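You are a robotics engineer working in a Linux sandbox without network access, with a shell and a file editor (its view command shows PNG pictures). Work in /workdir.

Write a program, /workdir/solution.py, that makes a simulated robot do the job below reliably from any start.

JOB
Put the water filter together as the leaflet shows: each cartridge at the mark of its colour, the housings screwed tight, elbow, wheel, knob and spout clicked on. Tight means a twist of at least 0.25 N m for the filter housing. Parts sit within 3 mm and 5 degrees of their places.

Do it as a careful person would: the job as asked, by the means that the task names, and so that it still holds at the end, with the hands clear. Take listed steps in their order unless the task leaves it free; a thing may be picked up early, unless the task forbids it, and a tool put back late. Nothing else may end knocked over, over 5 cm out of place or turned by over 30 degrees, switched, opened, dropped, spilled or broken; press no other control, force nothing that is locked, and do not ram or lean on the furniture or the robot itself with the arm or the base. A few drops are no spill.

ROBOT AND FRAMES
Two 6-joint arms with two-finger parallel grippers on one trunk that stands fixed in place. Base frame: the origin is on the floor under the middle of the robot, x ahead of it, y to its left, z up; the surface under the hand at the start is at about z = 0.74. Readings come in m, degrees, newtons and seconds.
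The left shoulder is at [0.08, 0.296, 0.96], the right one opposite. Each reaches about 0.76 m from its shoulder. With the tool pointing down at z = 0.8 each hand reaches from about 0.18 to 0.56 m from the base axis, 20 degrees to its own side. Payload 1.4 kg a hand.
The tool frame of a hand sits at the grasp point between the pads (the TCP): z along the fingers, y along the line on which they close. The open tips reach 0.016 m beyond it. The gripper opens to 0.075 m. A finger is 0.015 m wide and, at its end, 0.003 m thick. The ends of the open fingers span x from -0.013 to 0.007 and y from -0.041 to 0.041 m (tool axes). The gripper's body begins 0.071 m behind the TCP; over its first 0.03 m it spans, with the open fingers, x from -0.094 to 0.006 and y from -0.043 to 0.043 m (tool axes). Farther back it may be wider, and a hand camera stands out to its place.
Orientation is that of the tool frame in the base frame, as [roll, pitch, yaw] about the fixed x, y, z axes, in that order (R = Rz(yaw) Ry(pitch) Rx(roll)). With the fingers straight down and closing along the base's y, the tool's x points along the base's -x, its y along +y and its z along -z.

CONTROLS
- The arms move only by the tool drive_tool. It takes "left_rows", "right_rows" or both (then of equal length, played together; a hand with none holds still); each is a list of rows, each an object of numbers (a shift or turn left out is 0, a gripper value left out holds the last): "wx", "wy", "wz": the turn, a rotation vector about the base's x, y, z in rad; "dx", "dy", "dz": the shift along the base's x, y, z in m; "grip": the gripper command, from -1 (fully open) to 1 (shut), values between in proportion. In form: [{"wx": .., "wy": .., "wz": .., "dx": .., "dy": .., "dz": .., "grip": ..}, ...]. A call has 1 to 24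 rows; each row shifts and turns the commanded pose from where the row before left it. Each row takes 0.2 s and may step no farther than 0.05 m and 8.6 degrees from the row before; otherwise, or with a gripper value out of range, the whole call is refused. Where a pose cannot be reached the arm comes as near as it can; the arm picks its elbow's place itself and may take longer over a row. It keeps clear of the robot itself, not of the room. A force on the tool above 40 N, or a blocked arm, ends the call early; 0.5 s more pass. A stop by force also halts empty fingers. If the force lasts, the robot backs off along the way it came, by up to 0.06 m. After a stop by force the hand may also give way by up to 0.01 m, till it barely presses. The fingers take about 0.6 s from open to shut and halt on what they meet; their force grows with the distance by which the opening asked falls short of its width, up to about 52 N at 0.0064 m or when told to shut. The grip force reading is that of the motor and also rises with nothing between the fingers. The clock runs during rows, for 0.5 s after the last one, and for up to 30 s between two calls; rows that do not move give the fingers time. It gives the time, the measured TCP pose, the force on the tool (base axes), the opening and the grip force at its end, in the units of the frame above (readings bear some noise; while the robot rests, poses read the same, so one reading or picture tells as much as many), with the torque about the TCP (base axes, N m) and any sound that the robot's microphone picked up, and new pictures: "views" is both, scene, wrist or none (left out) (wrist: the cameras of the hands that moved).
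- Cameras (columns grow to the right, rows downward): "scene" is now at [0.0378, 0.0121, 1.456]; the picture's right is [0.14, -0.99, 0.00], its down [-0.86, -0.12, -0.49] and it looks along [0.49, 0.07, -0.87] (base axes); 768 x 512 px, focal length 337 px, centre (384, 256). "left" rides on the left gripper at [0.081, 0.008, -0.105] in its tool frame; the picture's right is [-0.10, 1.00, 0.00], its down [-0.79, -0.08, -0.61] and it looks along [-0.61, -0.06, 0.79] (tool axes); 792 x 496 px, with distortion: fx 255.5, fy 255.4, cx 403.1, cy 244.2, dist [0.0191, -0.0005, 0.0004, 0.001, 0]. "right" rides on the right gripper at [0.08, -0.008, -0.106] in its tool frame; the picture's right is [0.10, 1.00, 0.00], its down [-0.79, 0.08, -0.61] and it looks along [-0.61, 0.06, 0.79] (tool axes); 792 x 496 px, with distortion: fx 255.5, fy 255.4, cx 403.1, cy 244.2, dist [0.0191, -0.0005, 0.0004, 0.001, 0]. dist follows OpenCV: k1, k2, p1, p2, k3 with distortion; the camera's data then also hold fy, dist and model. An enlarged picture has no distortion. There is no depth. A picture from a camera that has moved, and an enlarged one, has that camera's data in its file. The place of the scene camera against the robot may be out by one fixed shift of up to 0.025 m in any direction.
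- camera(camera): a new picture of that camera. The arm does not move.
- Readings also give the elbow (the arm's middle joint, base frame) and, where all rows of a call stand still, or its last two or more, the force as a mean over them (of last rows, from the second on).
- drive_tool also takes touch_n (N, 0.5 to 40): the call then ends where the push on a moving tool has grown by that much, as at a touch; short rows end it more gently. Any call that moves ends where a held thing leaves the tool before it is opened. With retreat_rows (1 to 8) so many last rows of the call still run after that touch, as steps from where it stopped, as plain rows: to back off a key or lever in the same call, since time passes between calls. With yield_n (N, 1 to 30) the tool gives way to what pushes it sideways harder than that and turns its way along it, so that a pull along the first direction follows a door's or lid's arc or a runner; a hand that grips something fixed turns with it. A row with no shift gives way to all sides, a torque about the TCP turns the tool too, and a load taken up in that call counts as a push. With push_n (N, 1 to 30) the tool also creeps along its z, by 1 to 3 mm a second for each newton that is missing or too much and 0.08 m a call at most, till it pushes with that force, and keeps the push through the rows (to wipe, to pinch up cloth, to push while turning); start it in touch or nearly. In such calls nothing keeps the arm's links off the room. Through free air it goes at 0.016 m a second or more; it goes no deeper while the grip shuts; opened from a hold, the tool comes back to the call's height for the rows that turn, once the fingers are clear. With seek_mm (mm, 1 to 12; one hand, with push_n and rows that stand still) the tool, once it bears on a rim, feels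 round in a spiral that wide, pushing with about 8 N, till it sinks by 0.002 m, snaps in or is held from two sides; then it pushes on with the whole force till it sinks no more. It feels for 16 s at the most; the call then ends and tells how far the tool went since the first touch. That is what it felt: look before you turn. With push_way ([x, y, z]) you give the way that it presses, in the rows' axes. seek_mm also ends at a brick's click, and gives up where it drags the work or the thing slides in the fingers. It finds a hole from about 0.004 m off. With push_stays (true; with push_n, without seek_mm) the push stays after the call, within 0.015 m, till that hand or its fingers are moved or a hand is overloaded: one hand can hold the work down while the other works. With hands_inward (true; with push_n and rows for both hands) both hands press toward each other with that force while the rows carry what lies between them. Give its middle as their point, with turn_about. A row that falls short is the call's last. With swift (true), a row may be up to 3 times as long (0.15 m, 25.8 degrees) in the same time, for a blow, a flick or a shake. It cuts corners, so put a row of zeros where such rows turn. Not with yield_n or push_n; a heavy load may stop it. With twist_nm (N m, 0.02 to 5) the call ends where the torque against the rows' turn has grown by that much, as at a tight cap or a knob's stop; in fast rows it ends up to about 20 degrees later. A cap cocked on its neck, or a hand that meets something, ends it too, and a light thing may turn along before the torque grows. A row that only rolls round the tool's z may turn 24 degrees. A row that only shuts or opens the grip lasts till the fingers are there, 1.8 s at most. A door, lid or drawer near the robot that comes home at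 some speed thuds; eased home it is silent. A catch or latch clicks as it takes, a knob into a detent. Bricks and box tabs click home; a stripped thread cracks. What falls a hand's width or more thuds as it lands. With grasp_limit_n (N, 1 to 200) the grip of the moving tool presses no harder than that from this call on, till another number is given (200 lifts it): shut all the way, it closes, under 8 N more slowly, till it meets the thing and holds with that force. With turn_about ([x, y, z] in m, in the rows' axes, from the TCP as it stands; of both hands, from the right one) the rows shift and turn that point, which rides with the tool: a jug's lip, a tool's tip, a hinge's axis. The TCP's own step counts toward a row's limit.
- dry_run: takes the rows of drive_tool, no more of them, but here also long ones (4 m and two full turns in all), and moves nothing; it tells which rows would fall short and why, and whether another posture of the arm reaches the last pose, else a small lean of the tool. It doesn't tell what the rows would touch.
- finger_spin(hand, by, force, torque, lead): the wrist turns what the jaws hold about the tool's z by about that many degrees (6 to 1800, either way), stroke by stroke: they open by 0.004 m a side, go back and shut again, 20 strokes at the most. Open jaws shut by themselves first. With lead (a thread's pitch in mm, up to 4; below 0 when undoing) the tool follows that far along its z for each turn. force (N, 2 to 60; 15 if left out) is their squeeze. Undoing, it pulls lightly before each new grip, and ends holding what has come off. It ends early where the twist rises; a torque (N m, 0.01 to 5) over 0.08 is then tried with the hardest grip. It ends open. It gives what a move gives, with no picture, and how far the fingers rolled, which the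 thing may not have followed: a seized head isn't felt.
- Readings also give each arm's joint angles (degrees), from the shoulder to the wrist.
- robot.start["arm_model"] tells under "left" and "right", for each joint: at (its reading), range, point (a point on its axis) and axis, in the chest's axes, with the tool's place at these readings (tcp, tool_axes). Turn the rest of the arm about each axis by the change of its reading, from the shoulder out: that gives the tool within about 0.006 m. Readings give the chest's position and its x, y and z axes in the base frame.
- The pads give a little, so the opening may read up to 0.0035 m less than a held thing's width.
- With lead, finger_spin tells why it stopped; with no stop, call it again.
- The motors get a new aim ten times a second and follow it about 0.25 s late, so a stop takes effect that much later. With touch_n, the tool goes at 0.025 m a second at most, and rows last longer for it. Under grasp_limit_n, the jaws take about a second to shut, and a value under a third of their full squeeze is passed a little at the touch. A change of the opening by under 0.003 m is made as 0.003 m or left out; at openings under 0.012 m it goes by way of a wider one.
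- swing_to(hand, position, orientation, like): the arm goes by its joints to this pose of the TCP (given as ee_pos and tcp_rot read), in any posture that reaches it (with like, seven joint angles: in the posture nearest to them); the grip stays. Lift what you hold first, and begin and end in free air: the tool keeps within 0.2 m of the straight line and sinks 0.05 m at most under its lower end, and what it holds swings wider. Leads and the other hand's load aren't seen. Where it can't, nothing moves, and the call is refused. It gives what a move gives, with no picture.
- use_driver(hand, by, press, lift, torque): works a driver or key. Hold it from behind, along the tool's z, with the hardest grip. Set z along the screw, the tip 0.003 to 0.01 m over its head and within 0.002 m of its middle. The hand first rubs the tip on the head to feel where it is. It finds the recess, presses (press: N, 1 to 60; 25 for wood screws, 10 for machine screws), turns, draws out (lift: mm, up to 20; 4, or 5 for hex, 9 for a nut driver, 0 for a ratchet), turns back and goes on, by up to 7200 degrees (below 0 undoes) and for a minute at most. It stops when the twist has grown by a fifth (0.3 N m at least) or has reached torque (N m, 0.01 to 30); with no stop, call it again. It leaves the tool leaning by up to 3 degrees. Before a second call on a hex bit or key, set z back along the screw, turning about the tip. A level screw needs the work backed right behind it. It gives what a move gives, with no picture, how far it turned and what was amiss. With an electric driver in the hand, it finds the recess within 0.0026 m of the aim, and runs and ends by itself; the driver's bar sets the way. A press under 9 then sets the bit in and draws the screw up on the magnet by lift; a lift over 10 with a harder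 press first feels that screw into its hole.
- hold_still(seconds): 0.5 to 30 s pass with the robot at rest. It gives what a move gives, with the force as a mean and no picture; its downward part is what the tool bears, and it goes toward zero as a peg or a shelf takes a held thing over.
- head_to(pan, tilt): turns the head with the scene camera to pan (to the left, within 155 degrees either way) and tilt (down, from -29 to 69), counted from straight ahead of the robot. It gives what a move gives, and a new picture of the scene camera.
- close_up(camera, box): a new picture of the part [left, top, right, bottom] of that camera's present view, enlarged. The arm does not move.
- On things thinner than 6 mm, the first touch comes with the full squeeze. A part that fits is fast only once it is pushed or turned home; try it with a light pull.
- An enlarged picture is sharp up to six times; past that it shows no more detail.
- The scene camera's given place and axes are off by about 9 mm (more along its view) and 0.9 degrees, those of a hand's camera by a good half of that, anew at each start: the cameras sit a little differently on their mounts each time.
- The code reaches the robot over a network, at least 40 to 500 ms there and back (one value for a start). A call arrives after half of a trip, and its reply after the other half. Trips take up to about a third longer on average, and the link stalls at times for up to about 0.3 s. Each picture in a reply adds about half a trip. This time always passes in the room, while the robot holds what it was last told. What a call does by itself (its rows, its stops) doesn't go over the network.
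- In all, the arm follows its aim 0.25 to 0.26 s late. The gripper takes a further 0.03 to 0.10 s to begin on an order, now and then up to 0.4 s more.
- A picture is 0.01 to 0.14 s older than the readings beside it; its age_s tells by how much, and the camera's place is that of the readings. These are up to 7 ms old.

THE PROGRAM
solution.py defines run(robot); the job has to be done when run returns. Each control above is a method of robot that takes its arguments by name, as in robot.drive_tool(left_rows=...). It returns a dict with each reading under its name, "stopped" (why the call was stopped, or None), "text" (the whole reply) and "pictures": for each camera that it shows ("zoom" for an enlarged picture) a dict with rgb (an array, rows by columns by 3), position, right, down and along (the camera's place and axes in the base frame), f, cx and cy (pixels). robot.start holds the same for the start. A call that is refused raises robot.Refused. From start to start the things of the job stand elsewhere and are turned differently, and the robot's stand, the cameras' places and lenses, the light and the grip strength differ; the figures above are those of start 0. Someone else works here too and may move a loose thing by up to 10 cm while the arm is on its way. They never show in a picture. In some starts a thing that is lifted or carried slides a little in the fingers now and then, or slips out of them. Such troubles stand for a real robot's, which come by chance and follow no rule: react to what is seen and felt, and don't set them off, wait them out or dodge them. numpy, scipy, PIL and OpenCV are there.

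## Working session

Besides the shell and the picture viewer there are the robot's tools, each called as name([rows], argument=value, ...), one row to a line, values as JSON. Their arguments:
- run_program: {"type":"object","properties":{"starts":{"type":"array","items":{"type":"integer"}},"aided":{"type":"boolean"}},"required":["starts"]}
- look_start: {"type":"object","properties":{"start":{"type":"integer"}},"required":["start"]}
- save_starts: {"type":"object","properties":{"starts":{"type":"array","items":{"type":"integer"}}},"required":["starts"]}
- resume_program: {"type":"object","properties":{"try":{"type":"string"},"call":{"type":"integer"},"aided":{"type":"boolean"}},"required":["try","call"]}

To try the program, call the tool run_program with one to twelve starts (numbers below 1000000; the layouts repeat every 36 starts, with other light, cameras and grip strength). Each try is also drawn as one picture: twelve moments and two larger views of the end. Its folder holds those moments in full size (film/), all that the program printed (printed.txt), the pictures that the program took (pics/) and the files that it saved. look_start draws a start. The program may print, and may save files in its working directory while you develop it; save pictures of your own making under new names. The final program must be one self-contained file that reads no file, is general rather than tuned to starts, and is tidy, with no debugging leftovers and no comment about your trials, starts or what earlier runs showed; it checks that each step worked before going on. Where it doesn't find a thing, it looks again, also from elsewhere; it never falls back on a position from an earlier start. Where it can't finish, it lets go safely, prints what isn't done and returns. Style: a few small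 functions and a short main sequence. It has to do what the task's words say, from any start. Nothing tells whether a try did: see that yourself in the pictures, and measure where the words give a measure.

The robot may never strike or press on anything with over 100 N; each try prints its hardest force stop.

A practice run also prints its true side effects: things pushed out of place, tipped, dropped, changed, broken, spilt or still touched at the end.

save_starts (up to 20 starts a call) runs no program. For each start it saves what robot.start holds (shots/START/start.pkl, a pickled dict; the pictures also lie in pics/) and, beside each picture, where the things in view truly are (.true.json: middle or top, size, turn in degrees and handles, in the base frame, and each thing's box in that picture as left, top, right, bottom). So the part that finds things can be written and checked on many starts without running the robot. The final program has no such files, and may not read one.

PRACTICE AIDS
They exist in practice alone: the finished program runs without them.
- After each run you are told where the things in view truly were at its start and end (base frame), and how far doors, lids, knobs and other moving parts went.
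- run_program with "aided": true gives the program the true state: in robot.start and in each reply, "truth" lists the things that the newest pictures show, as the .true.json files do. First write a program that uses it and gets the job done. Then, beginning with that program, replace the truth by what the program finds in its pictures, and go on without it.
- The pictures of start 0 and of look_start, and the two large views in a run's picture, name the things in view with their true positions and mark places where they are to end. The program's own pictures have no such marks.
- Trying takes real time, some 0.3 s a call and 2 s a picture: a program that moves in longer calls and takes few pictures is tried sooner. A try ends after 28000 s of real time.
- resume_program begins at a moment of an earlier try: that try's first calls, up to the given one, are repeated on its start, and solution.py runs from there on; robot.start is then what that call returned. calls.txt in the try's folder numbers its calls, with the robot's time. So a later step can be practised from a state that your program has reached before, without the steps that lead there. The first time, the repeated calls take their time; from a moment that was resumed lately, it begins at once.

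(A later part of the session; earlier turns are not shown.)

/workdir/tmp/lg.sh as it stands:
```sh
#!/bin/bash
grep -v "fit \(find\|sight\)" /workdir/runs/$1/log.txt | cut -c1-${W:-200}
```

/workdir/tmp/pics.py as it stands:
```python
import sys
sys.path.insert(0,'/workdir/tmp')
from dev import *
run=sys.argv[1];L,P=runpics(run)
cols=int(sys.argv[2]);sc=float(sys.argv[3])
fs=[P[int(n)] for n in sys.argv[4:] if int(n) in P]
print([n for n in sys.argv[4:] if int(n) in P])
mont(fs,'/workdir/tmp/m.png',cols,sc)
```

View /workdir/tmp/m.png

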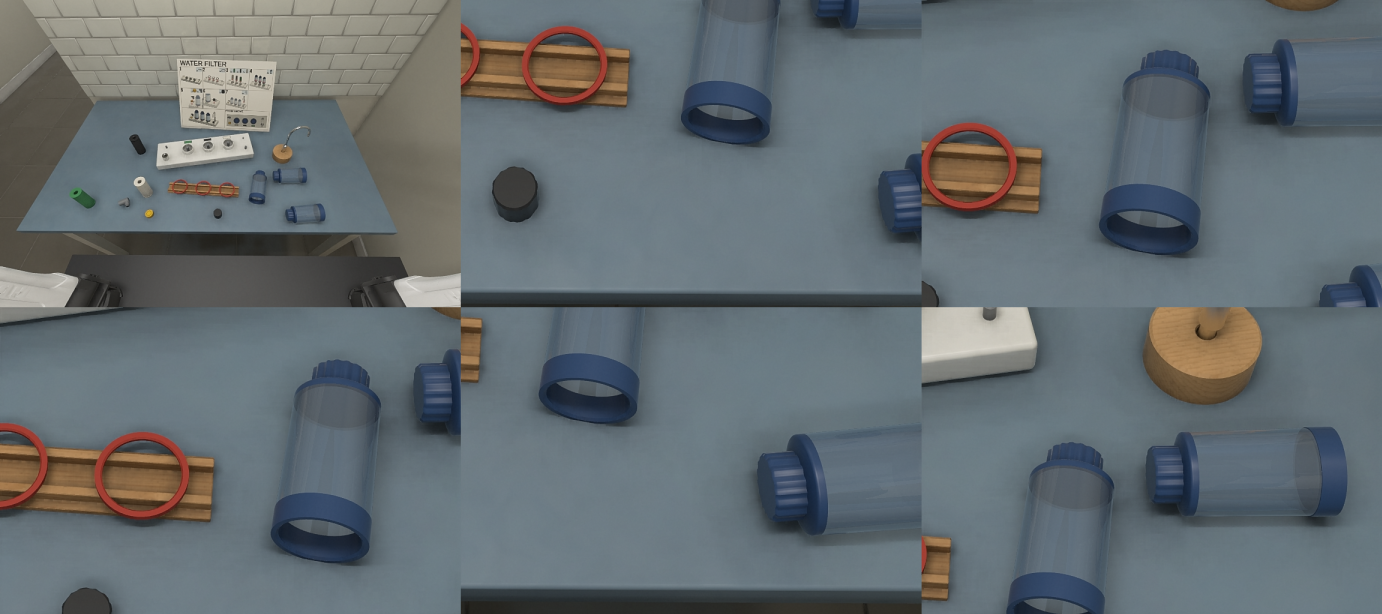

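```bash
cd /workdir && grep "fit find" runs/026_start6/log.txt | cut -c1-130 | head -26; W=170 tmp/lg.sh 026_start6 | grep -v "  fit" | grep -v "down \|turned\|gripped\|step " | sed -n '/STEP 3/,$p' | cut -c1-170
```

```text
[5 11s]   fit find base share 0.96 n 394 at [552.81  26.82 770.49] step [-27.31  -5.74  32.49] [ 1.07 -0.25  2.04] sd [0.36 0.12 0
[11 11s]   fit find leaflet share 0.60 n 68 at [897.02 106.49 740.02] step [ 7.85 -9.32  0.1 ] [-0.05  0.    0.18] sd [3.92 1.17 1
[12 11s]   fit find seal rest share 0.91 n 129 at [369.57 -35.31 739.84] step [ 5.6  -3.3  -0.16] [-0.08  0.25  0.41] sd [0.58 0.4
[13 11s]   fit find spout block share 0.74 n 126 at [ 616.29 -334.3   739.85] step [ 6.32 -2.32 -0.15] [0.05 0.11 0.  ] sd [1.1  0
[14 11s]   fit find ring share 0.98 n 137 at [358.92  54.02 754.97] step [0.89 2.01 0.96] [ 0.15 -0.96 -0.01] sd [0.63 0.18 1.31]
[15 11s]   fit find ring share 0.99 n 136 at [369.01 -35.42 754.9 ] step [-1.02 -3.42  0.9 ] [-0.07 -0.98  0.01] sd [0.71 0.17 1.3
[16 11s]   fit find ring share 1.00 n 134 at [ 379.03 -124.85  754.95] step [ 3.   -2.84  0.95] [-0.29 -0.89  0.01] sd [0.7  0.41 
[18 11s]   fit find housing share 0.89 n 172 at [ 635.11 -243.72  740.73] step [ 7.24 -7.74  0.73] [ 0.02  0.13 -0.  ] sd [1.36 0.
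[21 11s]   fit find housing share 0.87 n 162 at [ 480.02 -606.33  769.12] step [-1.93 -1.27  0.25] [-0.17 -0.04  0.62] sd [0.79 1.
[26 11s]   fit find housing share 0.36 n 157 at [ 379.94 -528.39  767.25] step [ 0.87 -5.7  -0.12] [ 1.14  0.58 -2.81] sd [0.7  1.
[31 11s]   fit find white cartridge share 0.44 n 89 at [ 964.56 -251.52  759.74] step [21.03 -0.45  1.85] [-0.14 -0.29  3.14] sd [
[32 11s]   fit find black cartridge share 0.90 n 93 at [658.45 362.26 740.68] step [0.78 4.47 0.68] [-0.27  0.42  0.01] sd [1.4  0
[33 11s]   fit find green cartridge share 0.83 n 100 at [438.53 316.02 740.38] step [-3.05  0.31  0.38] [-0.37  0.54 -0.01] sd [0.
[34 11s]   fit find wheel share 0.95 n 62 at [386.66 145.32 740.06] step [-1.35  3.33  0.06] [-0.02 -0.1  -0.  ] sd [0.8  0.37 1.4
[35 11s]   fit find knob share 0.97 n 65 at [ 351.15 -263.89  740.28] step [ 5.1  -3.91  0.28] [ 0.08 -0.31  0.  ] sd [0.76 0.77 1
[36 11s]   fit find spout share 0.80 n 144 at [ 618.13 -334.38  744.55] step [ 7.88 -0.99  0.54] [0.15 0.33 6.67] sd [1.22 0.79 1.
[37 11s]   fit find elbow share 0.82 n 74 at [555.36 291.72 749.49] step [-1.07  1.54 -0.03] [-0.    0.05 -1.22] sd [1.09 0.68 1.4
[44 30s]   fit find housing share 0.28 n 123 at [ 379.76 -536.78  768.88] step [ 8.73 -1.07  0.32] [0.11 0.07 9.98] sd [0.73 1.18 
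[49 30s]   fit find white cartridge share 0.42 n 84 at [ 885.38 -224.13  738.82] step [-6.97 18.01 -1.19] [-0.17 -0.45 -0.04] sd [
[56 34s]   fit find housing share 0.41 n 184 at [ 380.96 -524.43  767.09] step [ 0.75 -2.35 -0.16] [ 1.23  0.66 -1.56] sd [0.69 1.
[61 34s]   fit find white cartridge share 0.46 n 89 at [ 960.52 -243.32  758.96] step [11.62  7.59  0.85] [-0.14 -0.08  3.69] sd [
[195 214s]   fit find housing share 0.27 n 175 at [ 384.36 -526.98  767.8 ] step [-4.39 -6.34  0.05] [  0.83   0.44 -13.73] sd [0.
[200 214s]   fit find white cartridge share 0.51 n 84 at [ 876.21 -249.18  756.15] step [-22.95  12.49  -1.93] [-0.2  -0.32  1.07]
[207 219s]   fit find housing share 0.23 n 91 at [ 307.63 -539.17  768.97] step [ 2.64 -0.41  0.03] [-0.22  0.07 13.32] sd [0.94 1
[214 223s]   fit find housing share 0.34 n 186 at [ 380.07 -525.45  768.12] step [ 0.8  -2.86  0.12] [ 0.61  0.3  -2.59] sd [0.69 
[236 234s]   fit find housing share 0.22 n 177 at [ 373.82 -531.69  768.63] step [ 4.56 -1.19  0.09] [0.14 0.07 8.11] sd [0.7  1.1
[172 201s] === STEP 3 white cartridge
[172 201s] SETBACK the white cartridge is nowhere to be seen ['persist']
[214 223s] SETBACK the white cartridge is out of reach ['persist', 'plug', 'fetch', 'take', 'take']
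[250 240s] SETBACK the white cartridge is out of reach ['persist', 'plug', 'fetch', 'take', 'take']
[252 240s] checkpoint 4 call 252
[252 240s] === STEP 4 black cartridge
[252 240s] take black cartridge left h0 l60 [ 0.  0. 68.]
[263 263s] bring True h-34 l60 [ 0.55 -0.    0.78]
[266 267s] bring True h-34 l60 [ 0.55 -0.    0.78]
[272 270s] lined up off [ 0.19  0.26 30.  ] tilt [-0.1   0.11 -0.21] F [-1.   1.2 -1.1] M [ 0.    0.01 -0.03] w 36.5
[293 289s] lined up off [-0.56  0.82 27.55] tilt [-0.04 -0.09 -0.01] F [ 3.9 -1.6 -2.9] M [-0.02  0.05 -0.03] w 36.1
[314 305s] lined up off [-0.38 -0.66 28.74] tilt [-0.22 -0.08 -0.08] F [-0.1  0.4 -0.8] M [-0.01 -0.04  0.01] w 36.1
[333 320s] lined up off [-0.5  -0.57 28.17] tilt [-0.08  0.18 -0.08] F [1.1 0.1 0.2] M [ 0.   -0.02  0.02] w 36.1
[353 337s] lined up off [ 0.27 -0.1  28.28] tilt [-0.03  0.01 -0.07] F [-0.1 -0.4 -0.8] M [0.04 0.03 0.03] w 36.1
[372 351s] lined up off [ 0.38 -0.55 28.69] tilt [-0.09 -0.13  0.05] F [-1.1 -0.3 -0.1] M [ 0.03 -0.01  0.  ] w 36.1
[386 364s]   !! drive_tool stopped in row 8 (left hand): the arm was blocked; the commanded pose is now the measured one {}
[386 364s] SETBACK the left arm was stopped: stopped in row 8 (left hand): the arm was blocked; the commanded pose is now the measured one ['persist', 'plug', 'push_home'
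[427 392s] bring True h11 l88 [ 0.55 -0.    0.78]
[438 408s] lined up off [-0.66 -0.15 28.18] tilt [-0.16  0.29 -0.09] F [-1.3 -0.1  0. ] M [0.03 0.01 0.01] w 36.1
[458 423s] lined up off [-0.36  0.34 27.65] tilt [ 0.03 -0.01 -0.05] F [-0.8  1.  -0.3] M [ 0.    0.05 -0.02] w 36.1
[478 438s] lined up off [-0.33 -0.29 29.38] tilt [-0.3  -0.01  0.24] F [ 0.4  0.2 -0.3] M [ 0.03  0.03 -0.02] w 36.1
[492 450s] press 14 off [-9.15  0.27 -2.71] tilt [ 0.26  0.74 -2.29] F [-1.7  3.1 11.6] M [0.41 0.06 0.14] w 36.1
[493 451s] relaxed off [-2.87 -0.98  1.88] tilt [-0.31  0.6  -0.6 ] F [ 0.8 -0.7 -0.4] M [-0.02 -0.04  0.02] w 36.1
[498 455s] measured off [-3.02 -1.45  2.61] tilt [-1.97 -1.15  0.42] F [-0.1  0.  -0.7] M [ 0.02 -0.01 -0.02] w 44.1
[498 455s] SETBACK the black cartridge does not sit right ['persist', 'plug']
[536 476s] press grip left h-34 l61
[548 497s] press 14 off [ 1.9   4.31 -6.57] tilt [ 1.45 -0.62 -0.09] F [-4.8  2.6 13. ] M [0.09 0.12 0.06] w 37.2
[549 499s] relaxed off [ 1.04  2.54 -1.76] tilt [ 0.79 -0.16 -0.37] F [-2.6  1.9  3.2] M [0.06 0.1  0.03] w 37.2
[553 503s] measured off [ 0.71  0.88 -0.17] tilt [-0.37 -0.04 -0.  ] F [ 2.5 -1.3 -0.1] M [-0.05  0.01  0.06] w 44.1
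[553 503s] checkpoint 5 call 553
[553 503s] === STEP 5 green cartridge
[553 503s] take green cartridge left h-0 l44 [ 0.  0. 68.]
[565 519s] bring True h-19 l45 [0.56 0.09 0.78]
[572 525s] lined up off [ 0.29  0.47 26.85] tilt [ 0.01 -0.02  0.14] F [-4.3  3.2 -1.5] M [ 0.01 -0.04 -0.04] w 36.7
[586 537s] press 14 off [-0.52  2.53 -4.48] tilt [ 0.86 -0.28 -0.02] F [-2.9 -0.2 12.5] M [-0.02 -0.04 -0.01] w 36.7
[587 539s] relaxed off [0.5  0.57 0.54] tilt [ 0.22 -0.38  0.27] F [-1.8  1.5  0.2] M [ 0.   -0.03  0.02] w 36.7
[591 543s] measured off [0.68 1.28 0.17] tilt [-0.08 -0.03 -0.  ] F [ 0.  -0.2 -1.6] M [ 0.   -0.01 -0.03] w 43.7
[591 543s] checkpoint 6 call 591
[591 543s] === STEP 6 housing
[591 543s] SETBACK the housing is nowhere to be seen ['persist']
[627 561s] SETBACK the housing is nowhere to be seen ['persist']
[661 573s] SETBACK the housing is nowhere to be seen ['persist']
[663 573s] checkpoint 7 call 663
[663 573s] === STEP 7 housing
[663 573s] take housing right h-0 l60 [ 0.  0. 76.]
[677 595s] bring True h26 l60 [ 0.55 -0.    0.79]
[686 602s] lined up off [ 0.41 -0.18 85.54] tilt [-0.31 -0.36 -0.06] F [ 0.5  0.6 -1. ] M [0.   0.05 0.04] w 54.4
[691 608s] lined up off [-0.32 -0.02  8.77] tilt [0.02 0.27 0.25] F [ 3.6  1.8 -1.6] M [0.   0.06 0.01] w 54.4
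[698 616s] stroke left h11 l50 -93.33333333333331
[709 638s] measured off [-0.11 -0.47 12.67] tilt [0.44 0.06 0.  ] F [ 0.2 -0.3  0.4] M [0.01 0.02 0.01] w 52.7
[728 675s] measured off [ 0.11 -0.02  9.79] tilt [0.61 0.02 0.  ] F [-2.2  2.6 -0.2] M [ 0.01 -0.05  0.  ] w 52.5
[746 710s] measured off [ 0.14 -0.16  7.69] tilt [ 0.51 -0.08 -0.  ] F [-2.3  2.  -1.5] M [-0.01  0.   -0.03] w 52.9
[765 749s] measured off [ 0.1  -0.18  5.42] tilt [0.53 0.01 0.  ] F [-2.5  3.7  0.5] M [-0.02  0.02 -0.04] w 52.1
[785 798s] measured off [ 0.02 -0.04  3.11] tilt [ 0.61 -0.1  -0.  ] F [-0.7  1.5 -1.4] M [ 0.    0.01 -0.01] w 52.7
[787 801s]   !! drive_tool stopped in row 3 (left hand): the torque grew by the amount asked; the commanded pose is now the measured one {}
[796 809s] measured off [-0.08  0.14  3.25] tilt [ 0.38 -0.13 -0.  ] F [-2.5  1.6 -0.4] M [-0.03 -0.01 -0.01] w 52.7
[798 813s] checkpoint 8 call 798
[798 813s] === STEP 8 housing
[798 813s] take housing right h-74 l45 [ 0.  0. 76.]
[813 838s] bring True h-94 l-45 [ 0.54 -0.09  0.79]
[823 849s] lined up off [-0.31  0.45 83.2 ] tilt [ 0.35  0.3  -0.16] F [-6.6 -0.4 -1.9] M [-0.04 -0.02 -0.06] w 54.0
[830 855s] lined up off [-0.22 -0.31  8.64] tilt [-0.08  0.07  0.1 ] F [ 1.4  0.3 -1.1] M [0.01 0.   0.06] w 54.0
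[839 865s] stroke right h86 l50 -119.99999999999999
[843 875s] SETBACK the housing is not where it was ['persist', 'screw', 'approach', 'look']
[894 902s] SETBACK the housing is nowhere to be seen ['persist']
[942 925s] SETBACK the housing is nowhere to be seen ['persist']
[944 925s] checkpoint 9 call 944
[944 925s] === STEP 9 elbow
[944 925s] take elbow left h-16 l15 [ 0.  0. 17.]
[955 956s] bring False h30 l15 [0.36 0.42 0.75]
[966 970s] take elbow left h120 l-35 [ 7.25  0.   25.  ]
[977 986s] bring True h-4 l55 [ 0.51 -0.15  0.78]
[991 1004s] lined up off [ 0.02  1.3  16.27] tilt [ 0.14 -0.1   0.01] F [-3.5  4.1  0.2] M [-0.04 -0.01 -0.05] w 32.5
[1002 1014s] press 10 off [-4.5   0.14 -5.07] tilt [ 0.5   1.17 -0.75] F [-0.3  2.6  8.7] M [ 0.07 -0.16 -0.05] w 32.5
[1003 1015s] press 14 off [-8.65  3.   -6.45] tilt [ 0.66  1.42 -1.15] F [-0.3 -0.2 11.6] M [ 0.19 -0.1  -0.02] w 32.5
[1004 1017s]   !! drive_tool stopped in row 2 (left hand): the arm was blocked; the commanded pose is now the measured one {'heard': 'snap'}
[1004 1017s] SETBACK the left arm was stopped: stopped in row 2 (left hand): the arm was blocked; the commanded pose is now the measured one ['persist', 'plug', 'push_hom
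[1007 1018s]   !! drive_tool None {'heard': 'pop'}
[1056 1049s] bring True h-5 l55 [ 0.51 -0.15  0.78]
[1066 1068s] lined up off [ 0.3  -0.21 17.05] tilt [ 0.3   0.01 -0.08] F [ 3.4 -5.9 -0.6] M [0.04 0.01 0.02] w 32.5
[1077 1077s] press 10 off [-5.2   0.95 -5.37] tilt [ 0.58  0.97 -0.83] F [ 0.1 -0.2  6.6] M [ 0.14 -0.12  0.02] w 32.5
[1078 1078s] press 14 off [-8.4   2.68 -6.64] tilt [ 0.56  1.19 -1.26] F [ 0.   0.3 12.8] M [ 0.21 -0.12  0.06] w 32.5
[1079 1080s]   !! drive_tool stopped in row 2 (left hand): the arm was blocked; the commanded pose is now the measured one {'heard': 'snap'}
[1079 1080s] SETBACK the left arm was stopped: stopped in row 2 (left hand): the arm was blocked; the commanded pose is now the measured one ['persist', 'plug', 'push_hom
[1082 1082s]   !! drive_tool None {'heard': 'pop'}
[1097 1096s] bring True h-5 l54 [ 0.51 -0.15  0.78]
[1109 1113s] lined up off [ 0.14 -0.19 16.67] tilt [ 0.11 -0.19  0.02] F [ 0.7 -0.2 -0.5] M [0.01 0.01 0.01] w 32.5
[1120 1123s] press 10 off [-2.46  1.6  -4.52] tilt [ 0.74  0.61 -0.58] F [ 1.1 -3.   8.8] M [ 0.1  -0.08 -0.03] w 32.5
[1121 1124s]   !! drive_tool None {'heard': 'snap'}
[1121 1124s] press 14 off [-5.05  3.38 -6.98] tilt [ 0.72  0.83 -1.01] F [ 3.3 -0.9 10. ] M [0.59 0.01 0.12] w 32.5
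[1122 1127s] relaxed off [-1.1  -2.32  0.62] tilt [-0.55  0.63 -0.02] F [ 2.  -3.1  0.6] M [0.38 0.09 0.29] w 32.3
[1127 1130s] measured off [-1.45  0.09  1.39] tilt [0.12 0.04 2.02] F [ 1.  -2.8 -0.4] M [ 0.02  0.01 -0.05] w 41.4
[1127 1130s] checkpoint 10 call 1127
[1127 1130s] === STEP 10 wheel
[1127 1130s] take wheel right h60 l30 [0. 0. 8.]
[1135 1154s] SETBACK the wheel is not where it was ['persist', 'plug', 'fetch', 'pick', 'take', 'approach', 'look']
[1154 1168s] take wheel right h60 l40 [0. 0. 8.]
[1166 1190s] bring True h11 l40 [ 0.56 -0.16  0.77]
[1176 1200s] lined up off [ 0.29  0.02 13.06] tilt [-0.08  0.02  0.03] F [-0.3  0.4  0.7] M [-0.02  0.03  0.  ] w 26.7
[1188 1208s] lined up off [-0.26  0.4  11.98] tilt [0.04 0.03 0.07] F [ 0.4 -0.5 -0.2] M [0.02 0.01 0.01] w 26.7
[1205 1220s] lined up off [ 0.93 -0.42 13.82] tilt [-0.17  0.03 -0.06] F [-1.4 -0.7  0.7] M [-0.02 -0.02  0.02] w 26.7
[1217 1229s] lined up off [ 0.64  0.14 12.45] tilt [ 0.1  -0.09  0.31] F [ 0.6  0.6 -0.5] M [-0.02 -0.02  0.  ] w 26.5
[1226 1237s] press 10 off [-1.88  2.06 -2.01] tilt [ 0.39 -0.01 -0.21] F [-0.5  0.4  9.8] M [-0.03 -0.01 -0.02] w 26.5
[1227 1238s] press 14 off [ 0.74  3.61 -3.23] tilt [ 0.64 -0.19  0.18] F [ 0.8 -0.2 12.8] M [-0.01 -0.04  0.02] w 26.5
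[1228 1239s] press 17 off [-3.3   2.83 -4.4 ] tilt [ 0.67  0.12 -0.17] F [-3.5  0.5 14.4] M [ 0.03 -0.04 -0.07] w 26.5
[1229 1239s]   !! drive_tool None {'heard': 'snap'}
[1229 1239s] press 20 off [-3.54  2.15 -5.08] tilt [ 0.23  0.26 -0.46] F [-3.2 -0.6 16.1] M [0.02 0.12 0.01] w 26.5
[1230 1242s] relaxed off [-0.27 -0.01 -0.21] tilt [-0.21 -0.07 -0.16] F [-1.7 -0.4 -0.9] M [-0.02 -0.12  0.  ] w 26.5
[1235 1245s] measured off [-1.21 -0.8   0.71] tilt [-0.01  0.22 -0.  ] F [ 5.4  1.5 -0.7] M [-0.01  0.02 -0.03] w 35.5
[1235 1245s] checkpoint 11 call 1235
[1235 1245s] === STEP 11 knob
[1235 1245s] take knob left h-60 l40 [ 0.  0. 13.]
[1251 1276s] bring True h-20 l40 [0.59 0.17 0.78]
[1261 1288s] lined up off [ 0.05  0.24 16.37] tilt [ 0.13 -0.12  0.16] F [-2.3  1.   0.2] M [-0.01 -0.03 -0.01] w 29.0
[1271 1297s] press 10 off [ 0.99  1.98 -3.66] tilt [ 0.5  -0.23 -0.26] F [ 0.6 -0.6 10. ] M [ 0.02 -0.07  0.  ] w 28.8
[1272 1298s]   !! drive_tool None {'heard': 'snap'}
[1272 1298s] press 14 off [ 2.67  1.78 -5.47] tilt [ 0.29 -0.25 -0.1 ] F [-1.9  0.3 12.4] M [-0.11 -0.16  0.04] w 28.8
[1273 1300s] relaxed off [ 0.5   0.18 -0.15] tilt [-0.26  0.04 -0.32] F [-2.4 -0.3  0.4] M [-0.11 -0.34 -0.02] w 28.8
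[1277 1304s] measured off [0.08 0.27 0.06] tilt [ 0.31  0.04 -0.  ] F [ 1.1 -0.2  0.4] M [ 0.01 -0.03  0.03] w 37.8
[1277 1304s] checkpoint 12 call 1277
[1277 1304s] === STEP 12 spout
[1277 1304s] take spout right h-38 l57 [ 0.  0. 54.]
[1293 1335s] bring True h41 l60 [0.53 0.18 0.78]
[1301 1346s] lined up off [ 0.41  0.52 27.18] tilt [-0.04 -0.14  0.12] F [-2.8 -3.8 -0.8] M [ 0.02 -0.04  0.01] w 16.8
[1320 1360s] lined up off [ 0.43 -0.62 26.63] tilt [-0.3  -0.16 -0.14] F [ 1.4  1.5 -0.4] M [0.02 0.   0.04] w 16.8
[1340 1376s] lined up off [ 0.72  0.86 26.82] tilt [ 0.12 -0.18  0.06] F [-1.6 -1.2  0.3] M [0.02 0.02 0.04] w 16.8
[1360 1391s] lined up off [ 0.27 -0.34 25.91] tilt [-0.17  0.1  -0.  ] F [ 1.2  1.3 -0.3] M [-0.04  0.02  0.01] w 16.8
[1373 1403s] press 10 off [ 1.47  3.25 -3.42] tilt [ 0.05 -0.29  0.59] F [3.7 2.7 5.3] M [ 0.05 -0.02  0.06] w 16.8
[1374 1404s]   !! drive_tool stopped in row 2 (right hand): the arm was blocked; the commanded pose is now the measured one {}
[1374 1404s] SETBACK the right arm was stopped: stopped in row 2 (right hand): the arm was blocked; the commanded pose is now the measured one ['persist', 'plug', 'push_h
[1390 1422s] bring True h41 l61 [0.53 0.18 0.78]
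[1398 1437s] lined up off [-0.06 -0.77 25.92] tilt [-0.02  0.04  0.09] F [ 1.8  0.3 -0.2] M [-0.02  0.06  0.01] w 16.8
[1411 1448s] press 10 off [ 0.13  0.21 -2.46] tilt [ 0.04 -0.02 -0.04] F [ 0.8 -0.6 10.3] M [-0.11  0.11 -0.02] w 16.8
[1412 1449s] press 14 off [-1.95 -1.98 -3.73] tilt [-0.17  0.06 -0.38] F [-5.6 -2.7 12.5] M [-0.15  0.2   0.04] w 16.8
[1413 1450s] press 17 off [-0.69 -0.95 -4.55] tilt [-0.14 -0.12 -0.02] F [-6.3 -6.2 15.2] M [-0.22  0.13 -0.01] w 16.8
[1414 1451s]   !! drive_tool stopped in row 2 (right hand): the arm was blocked; the commanded pose is now the measured one {}
[1414 1451s] SETBACK the right arm was stopped: stopped in row 2 (right hand): the arm was blocked; the commanded pose is now the measured one ['persist', 'plug', 'push_h
[1430 1469s] bring True h41 l61 [0.53 0.18 0.78]
[1439 1485s] lined up off [-0.17 -0.5  25.  ] tilt [-0.03 -0.   -0.02] F [ 0.4  0.9 -0.9] M [0.01 0.01 0.  ] w 16.8
[1452 1496s]   !! drive_tool stopped in row 7 (right hand): the arm was blocked; the commanded pose is now the measured one {}
[1452 1496s] SETBACK the right arm was stopped: stopped in row 7 (right hand): the arm was blocked; the commanded pose is now the measured one ['persist', 'plug', 'push_h
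[1454 1496s] Traceback (most recent call last):
  File "solution.py", line 1914, in run
    try: _run(Recorder(robot))
         ~~~~^^^^^^^^^^^^^^^^^
  File "solution.py", line 1810, in run
    park(arm)
    ~~~~^^^^^
  File "solution.py", line 1129, in park
    travel(arm, pose(tool_axes(1.4 * side), (0.12, 0.58 * side, 1.0)), *extra)
    ~~~~~~^^^^^^^^^^^^^^^^^^^^^^^^^^^^^^^^^^^^^^^^^^^^^^^^^^^^^^^^^^^^^^^^^^^^
  File "solution.py", line 1123, in travel
    arm.follow(route(arm, goal, obstacles(arm) + list(extra)), 0.8)
               ~~~~~^^^^^^^^^^^^^^^^^^^^^^^^^^^^^^^^^^^^^^^^^
  File "solution.py", line 1117, in route
    raise Setback(f"no free way for the {arm.name} arm")
<run_path>.Setback: no free way for the right arm

[1454 1496s] cpu 166.17494165
```

```bash
cd /workdir && cat tmp/t18.py; python tmp/pics.py 026_start6 1 1.5 7
```

```text
exec(open('/workdir/tmp/dev.py').read())
only=os.environ.get('ONLY','')
for n in map(int,sys.argv[1:]):
    cell=truthcell(n);out=[];t0=time.time()
    flip=cell.base.X[1,0]>0;necks=[shift(x,0,DECK) for x in NECKS];o=necks[::-1] if flip else necks
    S=[(r,raised(s,.0215),4) for r,s in zip(cell.rings,necks)]+[(c,s,24) for c,s in list(zip(cell.cartridges,necks))[::1 if flip else -1]]+[(h,raised(s,.012),80) for h,s in zip(cell.housings,o)]
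    S+=[(cell.elbow,shift(-170,28,DECK)@pose(rz(math.pi)),14),(cell.wheel,shift(-170,-28,DECK),8),(cell.knob,shift(160,-28,DECK),12),(cell.spout,shift(160,30,DECK)@pose(rz(-math.pi/2)),22)]
    for th,seat,rise in S:
        if th.local is None: continue
        txt=th.kind.name[:5]+':';t1=time.time()
        if not only or th.kind.name[:5] in only:
          p=Plan(th,seat,rise*MM+0.012)
          try:
            for k in range(5):
                arm,way,T=p.take();txt+=f' {arm.name[0]} '+desc(T)
                th.put(T@inv(way.T));th.carrier=arm;th.local=inv(T)@th.local;arm.held=th;arm.way=way
                final,X=p.bring(arm);txt+='>'+desc(X@inv(th.local))
                arm.held=None;th.put(X)
                if final:break
            if th.kind is HOUSING:
                arm,way,a=stroke(th,HANDLES[HOUSING],-120*DEG);txt+=' S %s %s %.0f'%(arm.name[0],desc(th.X@way.T),a/DEG)
            elif not th.kind.round:
                A=swivels(th,seat);yaw=bearing((inv(cell.base.X@seat)@th.X)[:3,0]);left=-min(A,key=lambda a:abs(wrap(a-yaw))+0.01*abs(a))
                while abs(left)>0.1:
                    arm,way,a=stroke(th,HANDLES[th.kind],left);txt+=' S %s %s @%.0f %.0f'%(arm.name[0],desc(th.X@way.T),way.at[0]/MM,a/DEG);left-=a;th.put(th.X@pose(rz(a)))
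                    if abs(left)<=0.1:
                        arm,way,a=stroke(th,th.kind.grips,1e-6);txt+=' P %s %s'%(arm.name[0],desc(th.X@way.T))
          except Setback as e: txt+=' FAIL '+str(e)[:18]
          out.append(txt+' %.0fs'%(time.time()-t1))
        th.put(cell.base.X@seat@(shift(0,0,-8) if th.kind is HOUSING else shift(0,0,-21.5) if th.kind is RING else np.eye(4)),cell.base)
    print(n,cell.base.X[:2,3],'%.0f'%(bearing(cell.base.X[:3,0])/DEG),' | '.join(out),flush=True)
['7']
```

View /workdir/tmp/m.png

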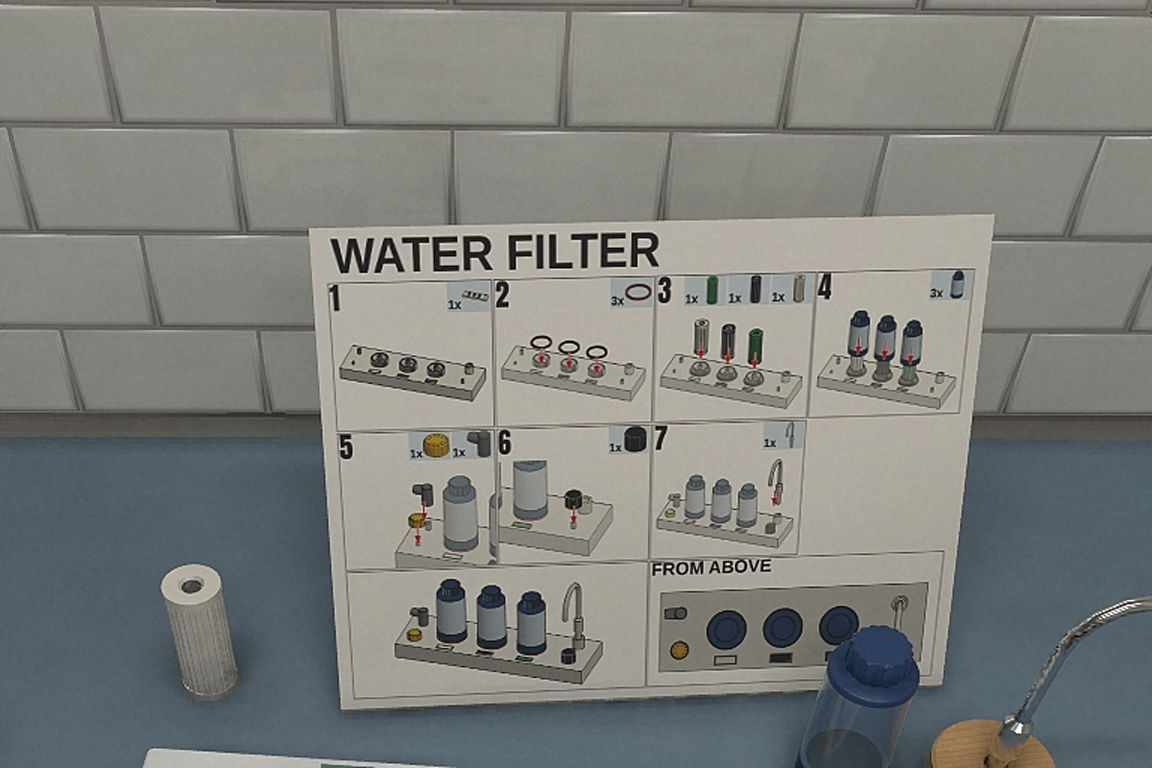

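```bash
cd /workdir; ls exp tmp | tr '\n' ' '
```

```text
exp: devhooks.py e1.py e10.py e11.py e12.py e2.py e3.py e4.py e5.py e6.py e7.py e8.py e9.py full.py rob0.py  tmp: a.txt b.txt dev.py hb.pkl kin3.pkl lg.sh m.jpg m.png m2.jpg m2.png mont.py names.py o0.jpg o1.jpg o2.jpg o3.jpg pics.py t1.py t10.py t11.py t12.py t13.py t14.py t15.py t16.py t17.py t18.py t19.py t2.py t20.py t21.py t22.py t23.py t24.py t3.py t30.py t31.py t4.py t5.py t6.py t7.py t8.py t9.py u.py 
```

```bash
cd /workdir && for r in 026_start2 026_start4; do W=170 tmp/lg.sh $r | grep -v "  fit" | grep -v "down \|turned\|gripped\|step \|checkp" | sed -n '/STEP 9/,$p' | cut -c1-150; done
```

```text
[843 1269s] === STEP 9 elbow
[843 1269s] take elbow left h9 l0 [ 0.  0. 17.]
[855 1297s] bring False h-30 l-0 [0.33 0.11 0.75]
[867 1311s] take elbow right h60 l48 [ 7.25  0.   25.  ]
[881 1339s] bring False h-60 l-42 [ 0.31 -0.04  0.74]
[894 1360s] take elbow left h-59 l15 [ 7.25  0.   25.  ]
[908 1387s] bring True h5 l15 [0.55 0.31 0.77]
[916 1397s] lined up off [-0.22 -0.21 16.23] tilt [ 0.1   0.09 -0.17] F [ 5.1  0.  -0.4] M [0.   0.05 0.08] w 32.2
[927 1406s] press 10 off [-1.2  -1.33  0.38] tilt [-0.29  0.38  0.  ] F [-5.1 -0.3  9.1] M [ 0.   -0.1   0.03] w 32.2
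[928 1408s]   !! drive_tool None {'heard': 'snap'}
[928 1408s] press 14 off [-0.58 -1.74 -0.9 ] tilt [-0.19  0.28 -0.02] F [ 0.   1.  13.9] M [-0.25 -0.09  0.04] w 32.2
[929 1409s] relaxed off [-0.44 -0.46  0.42] tilt [-0.09  0.08  0.13] F [-5.3 -0.4  1.1] M [ 0.06 -0.17  0.11] w 32.2
[933 1413s] measured off [-0.01  0.11  0.03] tilt [-0.07  0.09 -0.54] F [-0.1 -0.6 -0.2] M [-0.02  0.   -0.01] w 41.2
[933 1413s] === STEP 10 wheel
[933 1413s] take wheel left h45 l0 [0. 0. 8.]
[944 1429s] bring True h65 l-0 [0.49 0.31 0.78]
[953 1436s] lined up off [-0.42  0.4  10.94] tilt [ 0.    0.07 -0.07] F [ 4.3  1.  -0.9] M [0.01 0.03 0.04] w 26.5
[964 1443s] lined up off [-0.44 -0.57 12.08] tilt [-0.16 -0.15 -0.04] F [ 0.4 -0.1 -0.6] M [-0.01  0.   -0.01] w 26.5
[975 1451s] lined up off [-0.16 -0.32 13.68] tilt [ 0.05  0.3  -0.04] F [ 0.2 -0.4  0.5] M [-0.02 -0.03 -0.01] w 26.5
[987 1462s] lined up off [ 0.61 -0.15 12.65] tilt [0.3  0.02 0.07] F [-2.3  0.5  0. ] M [ 0.01 -0.03 -0.01] w 26.5
[1000 1472s] lined up off [-0.03  0.6  13.59] tilt [ 0.15 -0.05 -0.04] F [-0.7 -0.6  1.4] M [0.02 0.03 0.01] w 26.5
[1009 1480s] press 10 off [-0.79 -0.93 -0.03] tilt [-0.23  0.05 -0.09] F [-0.1  0.4 10.6] M [-0.02 -0.04 -0.01] w 26.5
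[1010 1480s] press 14 off [-0.92 -0.98 -1.05] tilt [-0.4   0.14 -0.09] F [ 0.  -0.1 15.7] M [-0.04 -0.07  0.02] w 26.5
[1011 1481s]   !! drive_tool None {'heard': 'snap'}
[1011 1481s] press 17 off [-0.56 -1.65 -1.7 ] tilt [-0.76  0.11  0.01] F [-2.   0.8 16.7] M [-0.23 -0.17  0.  ] w 26.5
[1012 1483s] relaxed off [-0.05 -0.38 -0.02] tilt [-0.39 -0.44  0.09] F [4.  1.  2.2] M [-0.12  0.18  0.01] w 26.6
[1016 1487s] measured off [-0.13  0.02 -0.19] tilt [-0.72  0.19 -0.02] F [ 2.   0.3 -0.3] M [-0.05 -0.01 -0.03] w 35.6
[1016 1487s] === STEP 11 knob
[1016 1487s] take knob right h60 l40 [ 0.  0. 13.]
[1028 1512s] bring True h35 l40 [ 0.52 -0.02  0.78]
[1035 1518s] lined up off [ 0.06 -0.23 16.43] tilt [-0.02 -0.24 -0.11] F [-0.2 -0.7  0.9] M [-0.01  0.    0.02] w 28.8
[1045 1528s] press 10 off [ 0.69 -2.03 -2.46] tilt [-0.37  0.    0.1 ] F [-1.8 -0.2 11.5] M [-0.03  0.03  0.04] w 28.8
[1046 1529s] press 14 off [-0.84 -3.38 -3.25] tilt [-0.62  0.04  0.42] F [-0.9 -0.3 13.4] M [-0.03 -0.01  0.03] w 28.8
[1047 1530s] press 17 off [ 1.3  -1.58 -3.74] tilt [-0.63 -0.13  0.09] F [-2.3 -0.6 15.8] M [-0.02  0.01 -0.01] w 28.8
[1048 1530s]   !! drive_tool None {'heard': 'snap'}
[1048 1530s] press 20 off [-2.48 -3.81 -5.15] tilt [-0.87  0.08  0.65] F [-4.4 -2.9 19.8] M [-0.15 -0.21 -0.06] w 28.8
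[1049 1533s] relaxed off [-0.33  0.1  -0.1 ] tilt [-0.04  0.01  0.17] F [-2.8 -1.2  0.3] M [ 0.05 -0.04  0.03] w 28.8
[1053 1537s] measured off [-0.37 -0.21  0.09] tilt [-0.5   0.34  0.  ] F [1.1 1.  0.1] M [0.03 0.01 0.01] w 37.8
[1053 1537s] === STEP 12 spout
[1053 1537s] take spout right h-9 l58 [ 0.  0. 54.]
[1063 1554s] bring True h-10 l60 [ 0.58 -0.02  0.78]
[1071 1561s] lined up off [ 0.27  0.2  25.17] tilt [ 0.11  0.02 -0.09] F [-4.2 -3.8  0.9] M [ 0.03 -0.05  0.02] w 16.8
[1091 1577s] lined up off [-0.19  0.81 28.09] tilt [ 0.23  0.01 -0.22] F [ 3.   3.5 -1.5] M [ 0.01 -0.07 -0.03] w 16.8
[1105 1592s] swivel 105.20133267079393 right h80 l75 [ 80.   0. 119.] -105.20133267079393
[1122 1626s] measured off [-1.69 -0.95  0.34] tilt [1.66 1.62 3.51] F [ 0.5  0.5 -0.4] M [0.   0.   0.01] w 15.8
[1122 1626s] press grip right h69 l75
[1135 1649s] press 10 off [ 1.    1.19 -2.6 ] tilt [ 0.02 -0.01 -0.05] F [-0.4  0.9 10.5] M [0.01 0.09 0.04] w 16.8
[1136 1650s]   !! drive_tool None {'heard': 'snap'}
[1136 1650s] press 14 off [ 0.33  1.79 -4.46] tilt [ 0.02 -0.49 -0.31] F [-4.  -0.9 12.8] M [ 0.21  0.15 -0.05] w 16.9
[1137 1652s] relaxed off [-2.77  1.63  0.23] tilt [ 0.42 -0.04  0.3 ] F [ 1.3  0.2 -0.6] M [0.11 0.05 0.05] w 16.9
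[1141 1656s] measured off [-0.67 -0.68 -1.83] tilt [-0.52  0.11  0.46] F [1.9 1.  0.9] M [ 0.    0.11 -0.07] w 25.9
[1144 1665s] cpu 95.008046764
[545 948s] === STEP 9 elbow
[545 948s] take elbow left h-48 l48 [ 7.25  0.   25.  ]
[556 1005s] bring False h-60 l-42 [0.25 0.32 0.74]
[569 1032s] take elbow left h30 l-15 [ 2.  0. 24.]
[579 1053s] bring True h87 l-15 [0.51 0.34 0.78]
[586 1064s] lined up off [ 0.01 -0.71 17.21] tilt [ 0.17 -0.28  0.07] F [1.3 0.3 0. ] M [ 0.    0.   -0.01] w 17.8
[599 1078s] lined up off [ 0.35 -0.18 17.38] tilt [-0.12  0.22 -0.08] F [ 5.6  1.4 -0.8] M [ 0.03  0.02 -0.03] w 17.8
[612 1093s] lined up off [ 0.27 -0.08 19.71] tilt [-0.2   0.21  0.14] F [5.1 1.3 0. ] M [-0.01  0.01  0.  ] w 17.8
[627 1113s] lined up off [ 0.56  0.02 17.54] tilt [-0.04  0.08  0.05] F [ 1.6 -0.5 -0.2] M [0.02 0.01 0.  ] w 17.8
[638 1126s] press 10 off [-1.86  0.71 -3.1 ] tilt [ 0.26  0.46 -0.28] F [-0.2  0.6  9.9] M [ 0.02  0.02 -0.01] w 17.8
[639 1128s]   !! drive_tool None {'heard': 'snap'}
[639 1128s] press 14 off [-2.71  0.46 -4.51] tilt [0.26 0.46 0.02] F [ 0.8 -0.6 10.8] M [-0.19  0.31 -0.12] w 17.8
[640 1130s] relaxed off [ 0.05  0.36 -1.11] tilt [ 0.34 -0.13  0.05] F [ 1.  -0.2 -2.1] M [-0.15  0.27 -0.08] w 17.8
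[644 1134s] measured off [-0.06  0.03 -0.14] tilt [-0.12 -0.18 -0.07] F [ 2.6  0.3 -0.1] M [-0.02 -0.03  0.02] w 26.8
[644 1134s] === STEP 10 wheel
[644 1134s] take wheel left h15 l0 [0. 0. 8.]
[654 1155s] bring True h57 l-0 [0.46 0.34 0.78]
[663 1167s] lined up off [-0.08 -0.12 12.22] tilt [ 0.06 -0.32 -0.1 ] F [-0.2 -0.1 -0.1] M [-0.01  0.01  0.02] w 26.8
[672 1178s] press 10 off [-1.66  0.02 -1.82] tilt [-0.15  0.51  0.1 ] F [ 1.6  0.  10.9] M [-0.01  0.02  0.03] w 26.8
[673 1179s] press 14 off [-1.48 -0.2  -2.81] tilt [-0.23  0.57  0.1 ] F [-0.3  0.1 14.9] M [-0.05  0.05 -0.01] w 26.8
[674 1180s]   !! drive_tool None {'heard': 'snap'}
[674 1180s] press 17 off [-1.72 -0.05 -3.83] tilt [-0.04  0.69  0.1 ] F [ 1.4  0.7 16.9] M [-0.13  0.12  0.01] w 26.8
[675 1182s] relaxed off [-1.08  0.55 -0.84] tilt [0.13 0.   0.3 ] F [1.9 1.5 1.5] M [-0.08 -0.22  0.05] w 26.8
[679 1186s] measured off [-0.31  0.37 -1.27] tilt [-0.47 -0.11 -0.  ] F [ 1.7  0.3 -0.8] M [ 0.   -0.04  0.  ] w 35.7
[679 1186s] === STEP 11 knob
[679 1186s] take knob left h-60 l20 [ 0.  0. 13.]
[691 1212s] bring True h-33 l20 [0.44 0.01 0.78]
[701 1225s] lined up off [-0.25 -0.44 15.62] tilt [-0.29 -0.17  0.06] F [-1.5  1.7  0.7] M [-0.03  0.   -0.03] w 28.9
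[711 1238s] press 10 off [-1.33 -1.46 -1.24] tilt [-0.24  0.12 -0.29] F [-0.5  0.9 11.4] M [0.07 0.06 0.04] w 28.9
[712 1239s] press 14 off [-1.85 -1.91 -1.99] tilt [-0.62  0.24 -0.12] F [-1.1  0.9 13.3] M [ 0.04 -0.04  0.01] w 28.9
[713 1240s]   !! drive_tool None {'heard': 'snap'}
[713 1240s] press 17 off [-1.59 -2.79 -3.67] tilt [-0.66  0.37 -0.28] F [ 0.5 -1.6 16.3] M [0.3  0.22 0.  ] w 28.9
[714 1243s] relaxed off [-0.05 -0.6   0.7 ] tilt [-0.02  0.1  -0.16] F [ 3.1 -2.5  1.5] M [-0.05  0.25 -0.03] w 28.9
[718 1248s] measured off [-0.04 -0.29 -0.05] tilt [-0.61  0.14 -0.01] F [ 0.1 -0.5 -0.8] M [-0.02 -0.01  0.01] w 38.0
[718 1248s] === STEP 12 spout
[718 1248s] take spout right h-39 l56 [ 0.  0. 54.]
[731 1285s] bring True h72 l60 [0.5  0.01 0.78]
[740 1301s] lined up off [-0.58 -0.18 26.33] tilt [-0.39  0.21  0.05] F [ 2.9  1.3 -0.2] M [-0.02  0.04  0.03] w 16.7
[754 1320s] swivel -119.94153029550718 right h-18 l60 [ 0.  0. 54.] 119.94153029550718
[771 1358s] SETBACK the spout is not where it was ['persist', 'plug', 'take_again', 'swivel', 'measure', 'look']
[785 1377s] press grip right h59 l75
[797 1406s] press 10 off [ 1.43 -0.93 -2.67] tilt [-0.19 -0.11 -0.16] F [-5.5 -4.2 10.8] M [-0.16  0.21  0.  ] w 16.9
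[798 1408s] press 14 off [ 0.08 -0.54 -3.09] tilt [-0.31 -0.28 -0.17] F [-7.5 -6.4 12.9] M [-0.15  0.25  0.02] w 16.9
[799 1409s] press 17 off [-0.87 -1.07 -3.9 ] tilt [-0.29 -0.29 -0.06] F [-5.5 -7.  15. ] M [-0.13  0.25  0.05] w 16.9
[800 1410s] press 20 off [-0.9  -1.09 -4.83] tilt [-0.19 -0.55 -0.23] F [-6.7 -6.5 17.3] M [-0.14  0.22 -0.02] w 16.9
[801 1412s]   !! drive_tool None {'heard': 'snap'}
[801 1412s] press 23 off [-1.94 -1.6  -6.83] tilt [-0.18 -0.46 -0.24] F [-9.5 -9.7 15.5] M [ 0.37 -0.02  0.05] w 16.9
[802 1415s] relaxed off [-1.67  1.23 -1.  ] tilt [ 0.33  0.21 -0.11] F [-0.6 -1.5  1.6] M [ 0.06 -0.04  0.12] w 16.9
[806 1419s] measured off [ 0.38 -0.05  0.17] tilt [-0.1  -0.58  0.61] F [0.  1.3 1.4] M [ 0.03  0.08 -0.06] w 25.9
[809 1430s] cpu 139.298350702
```

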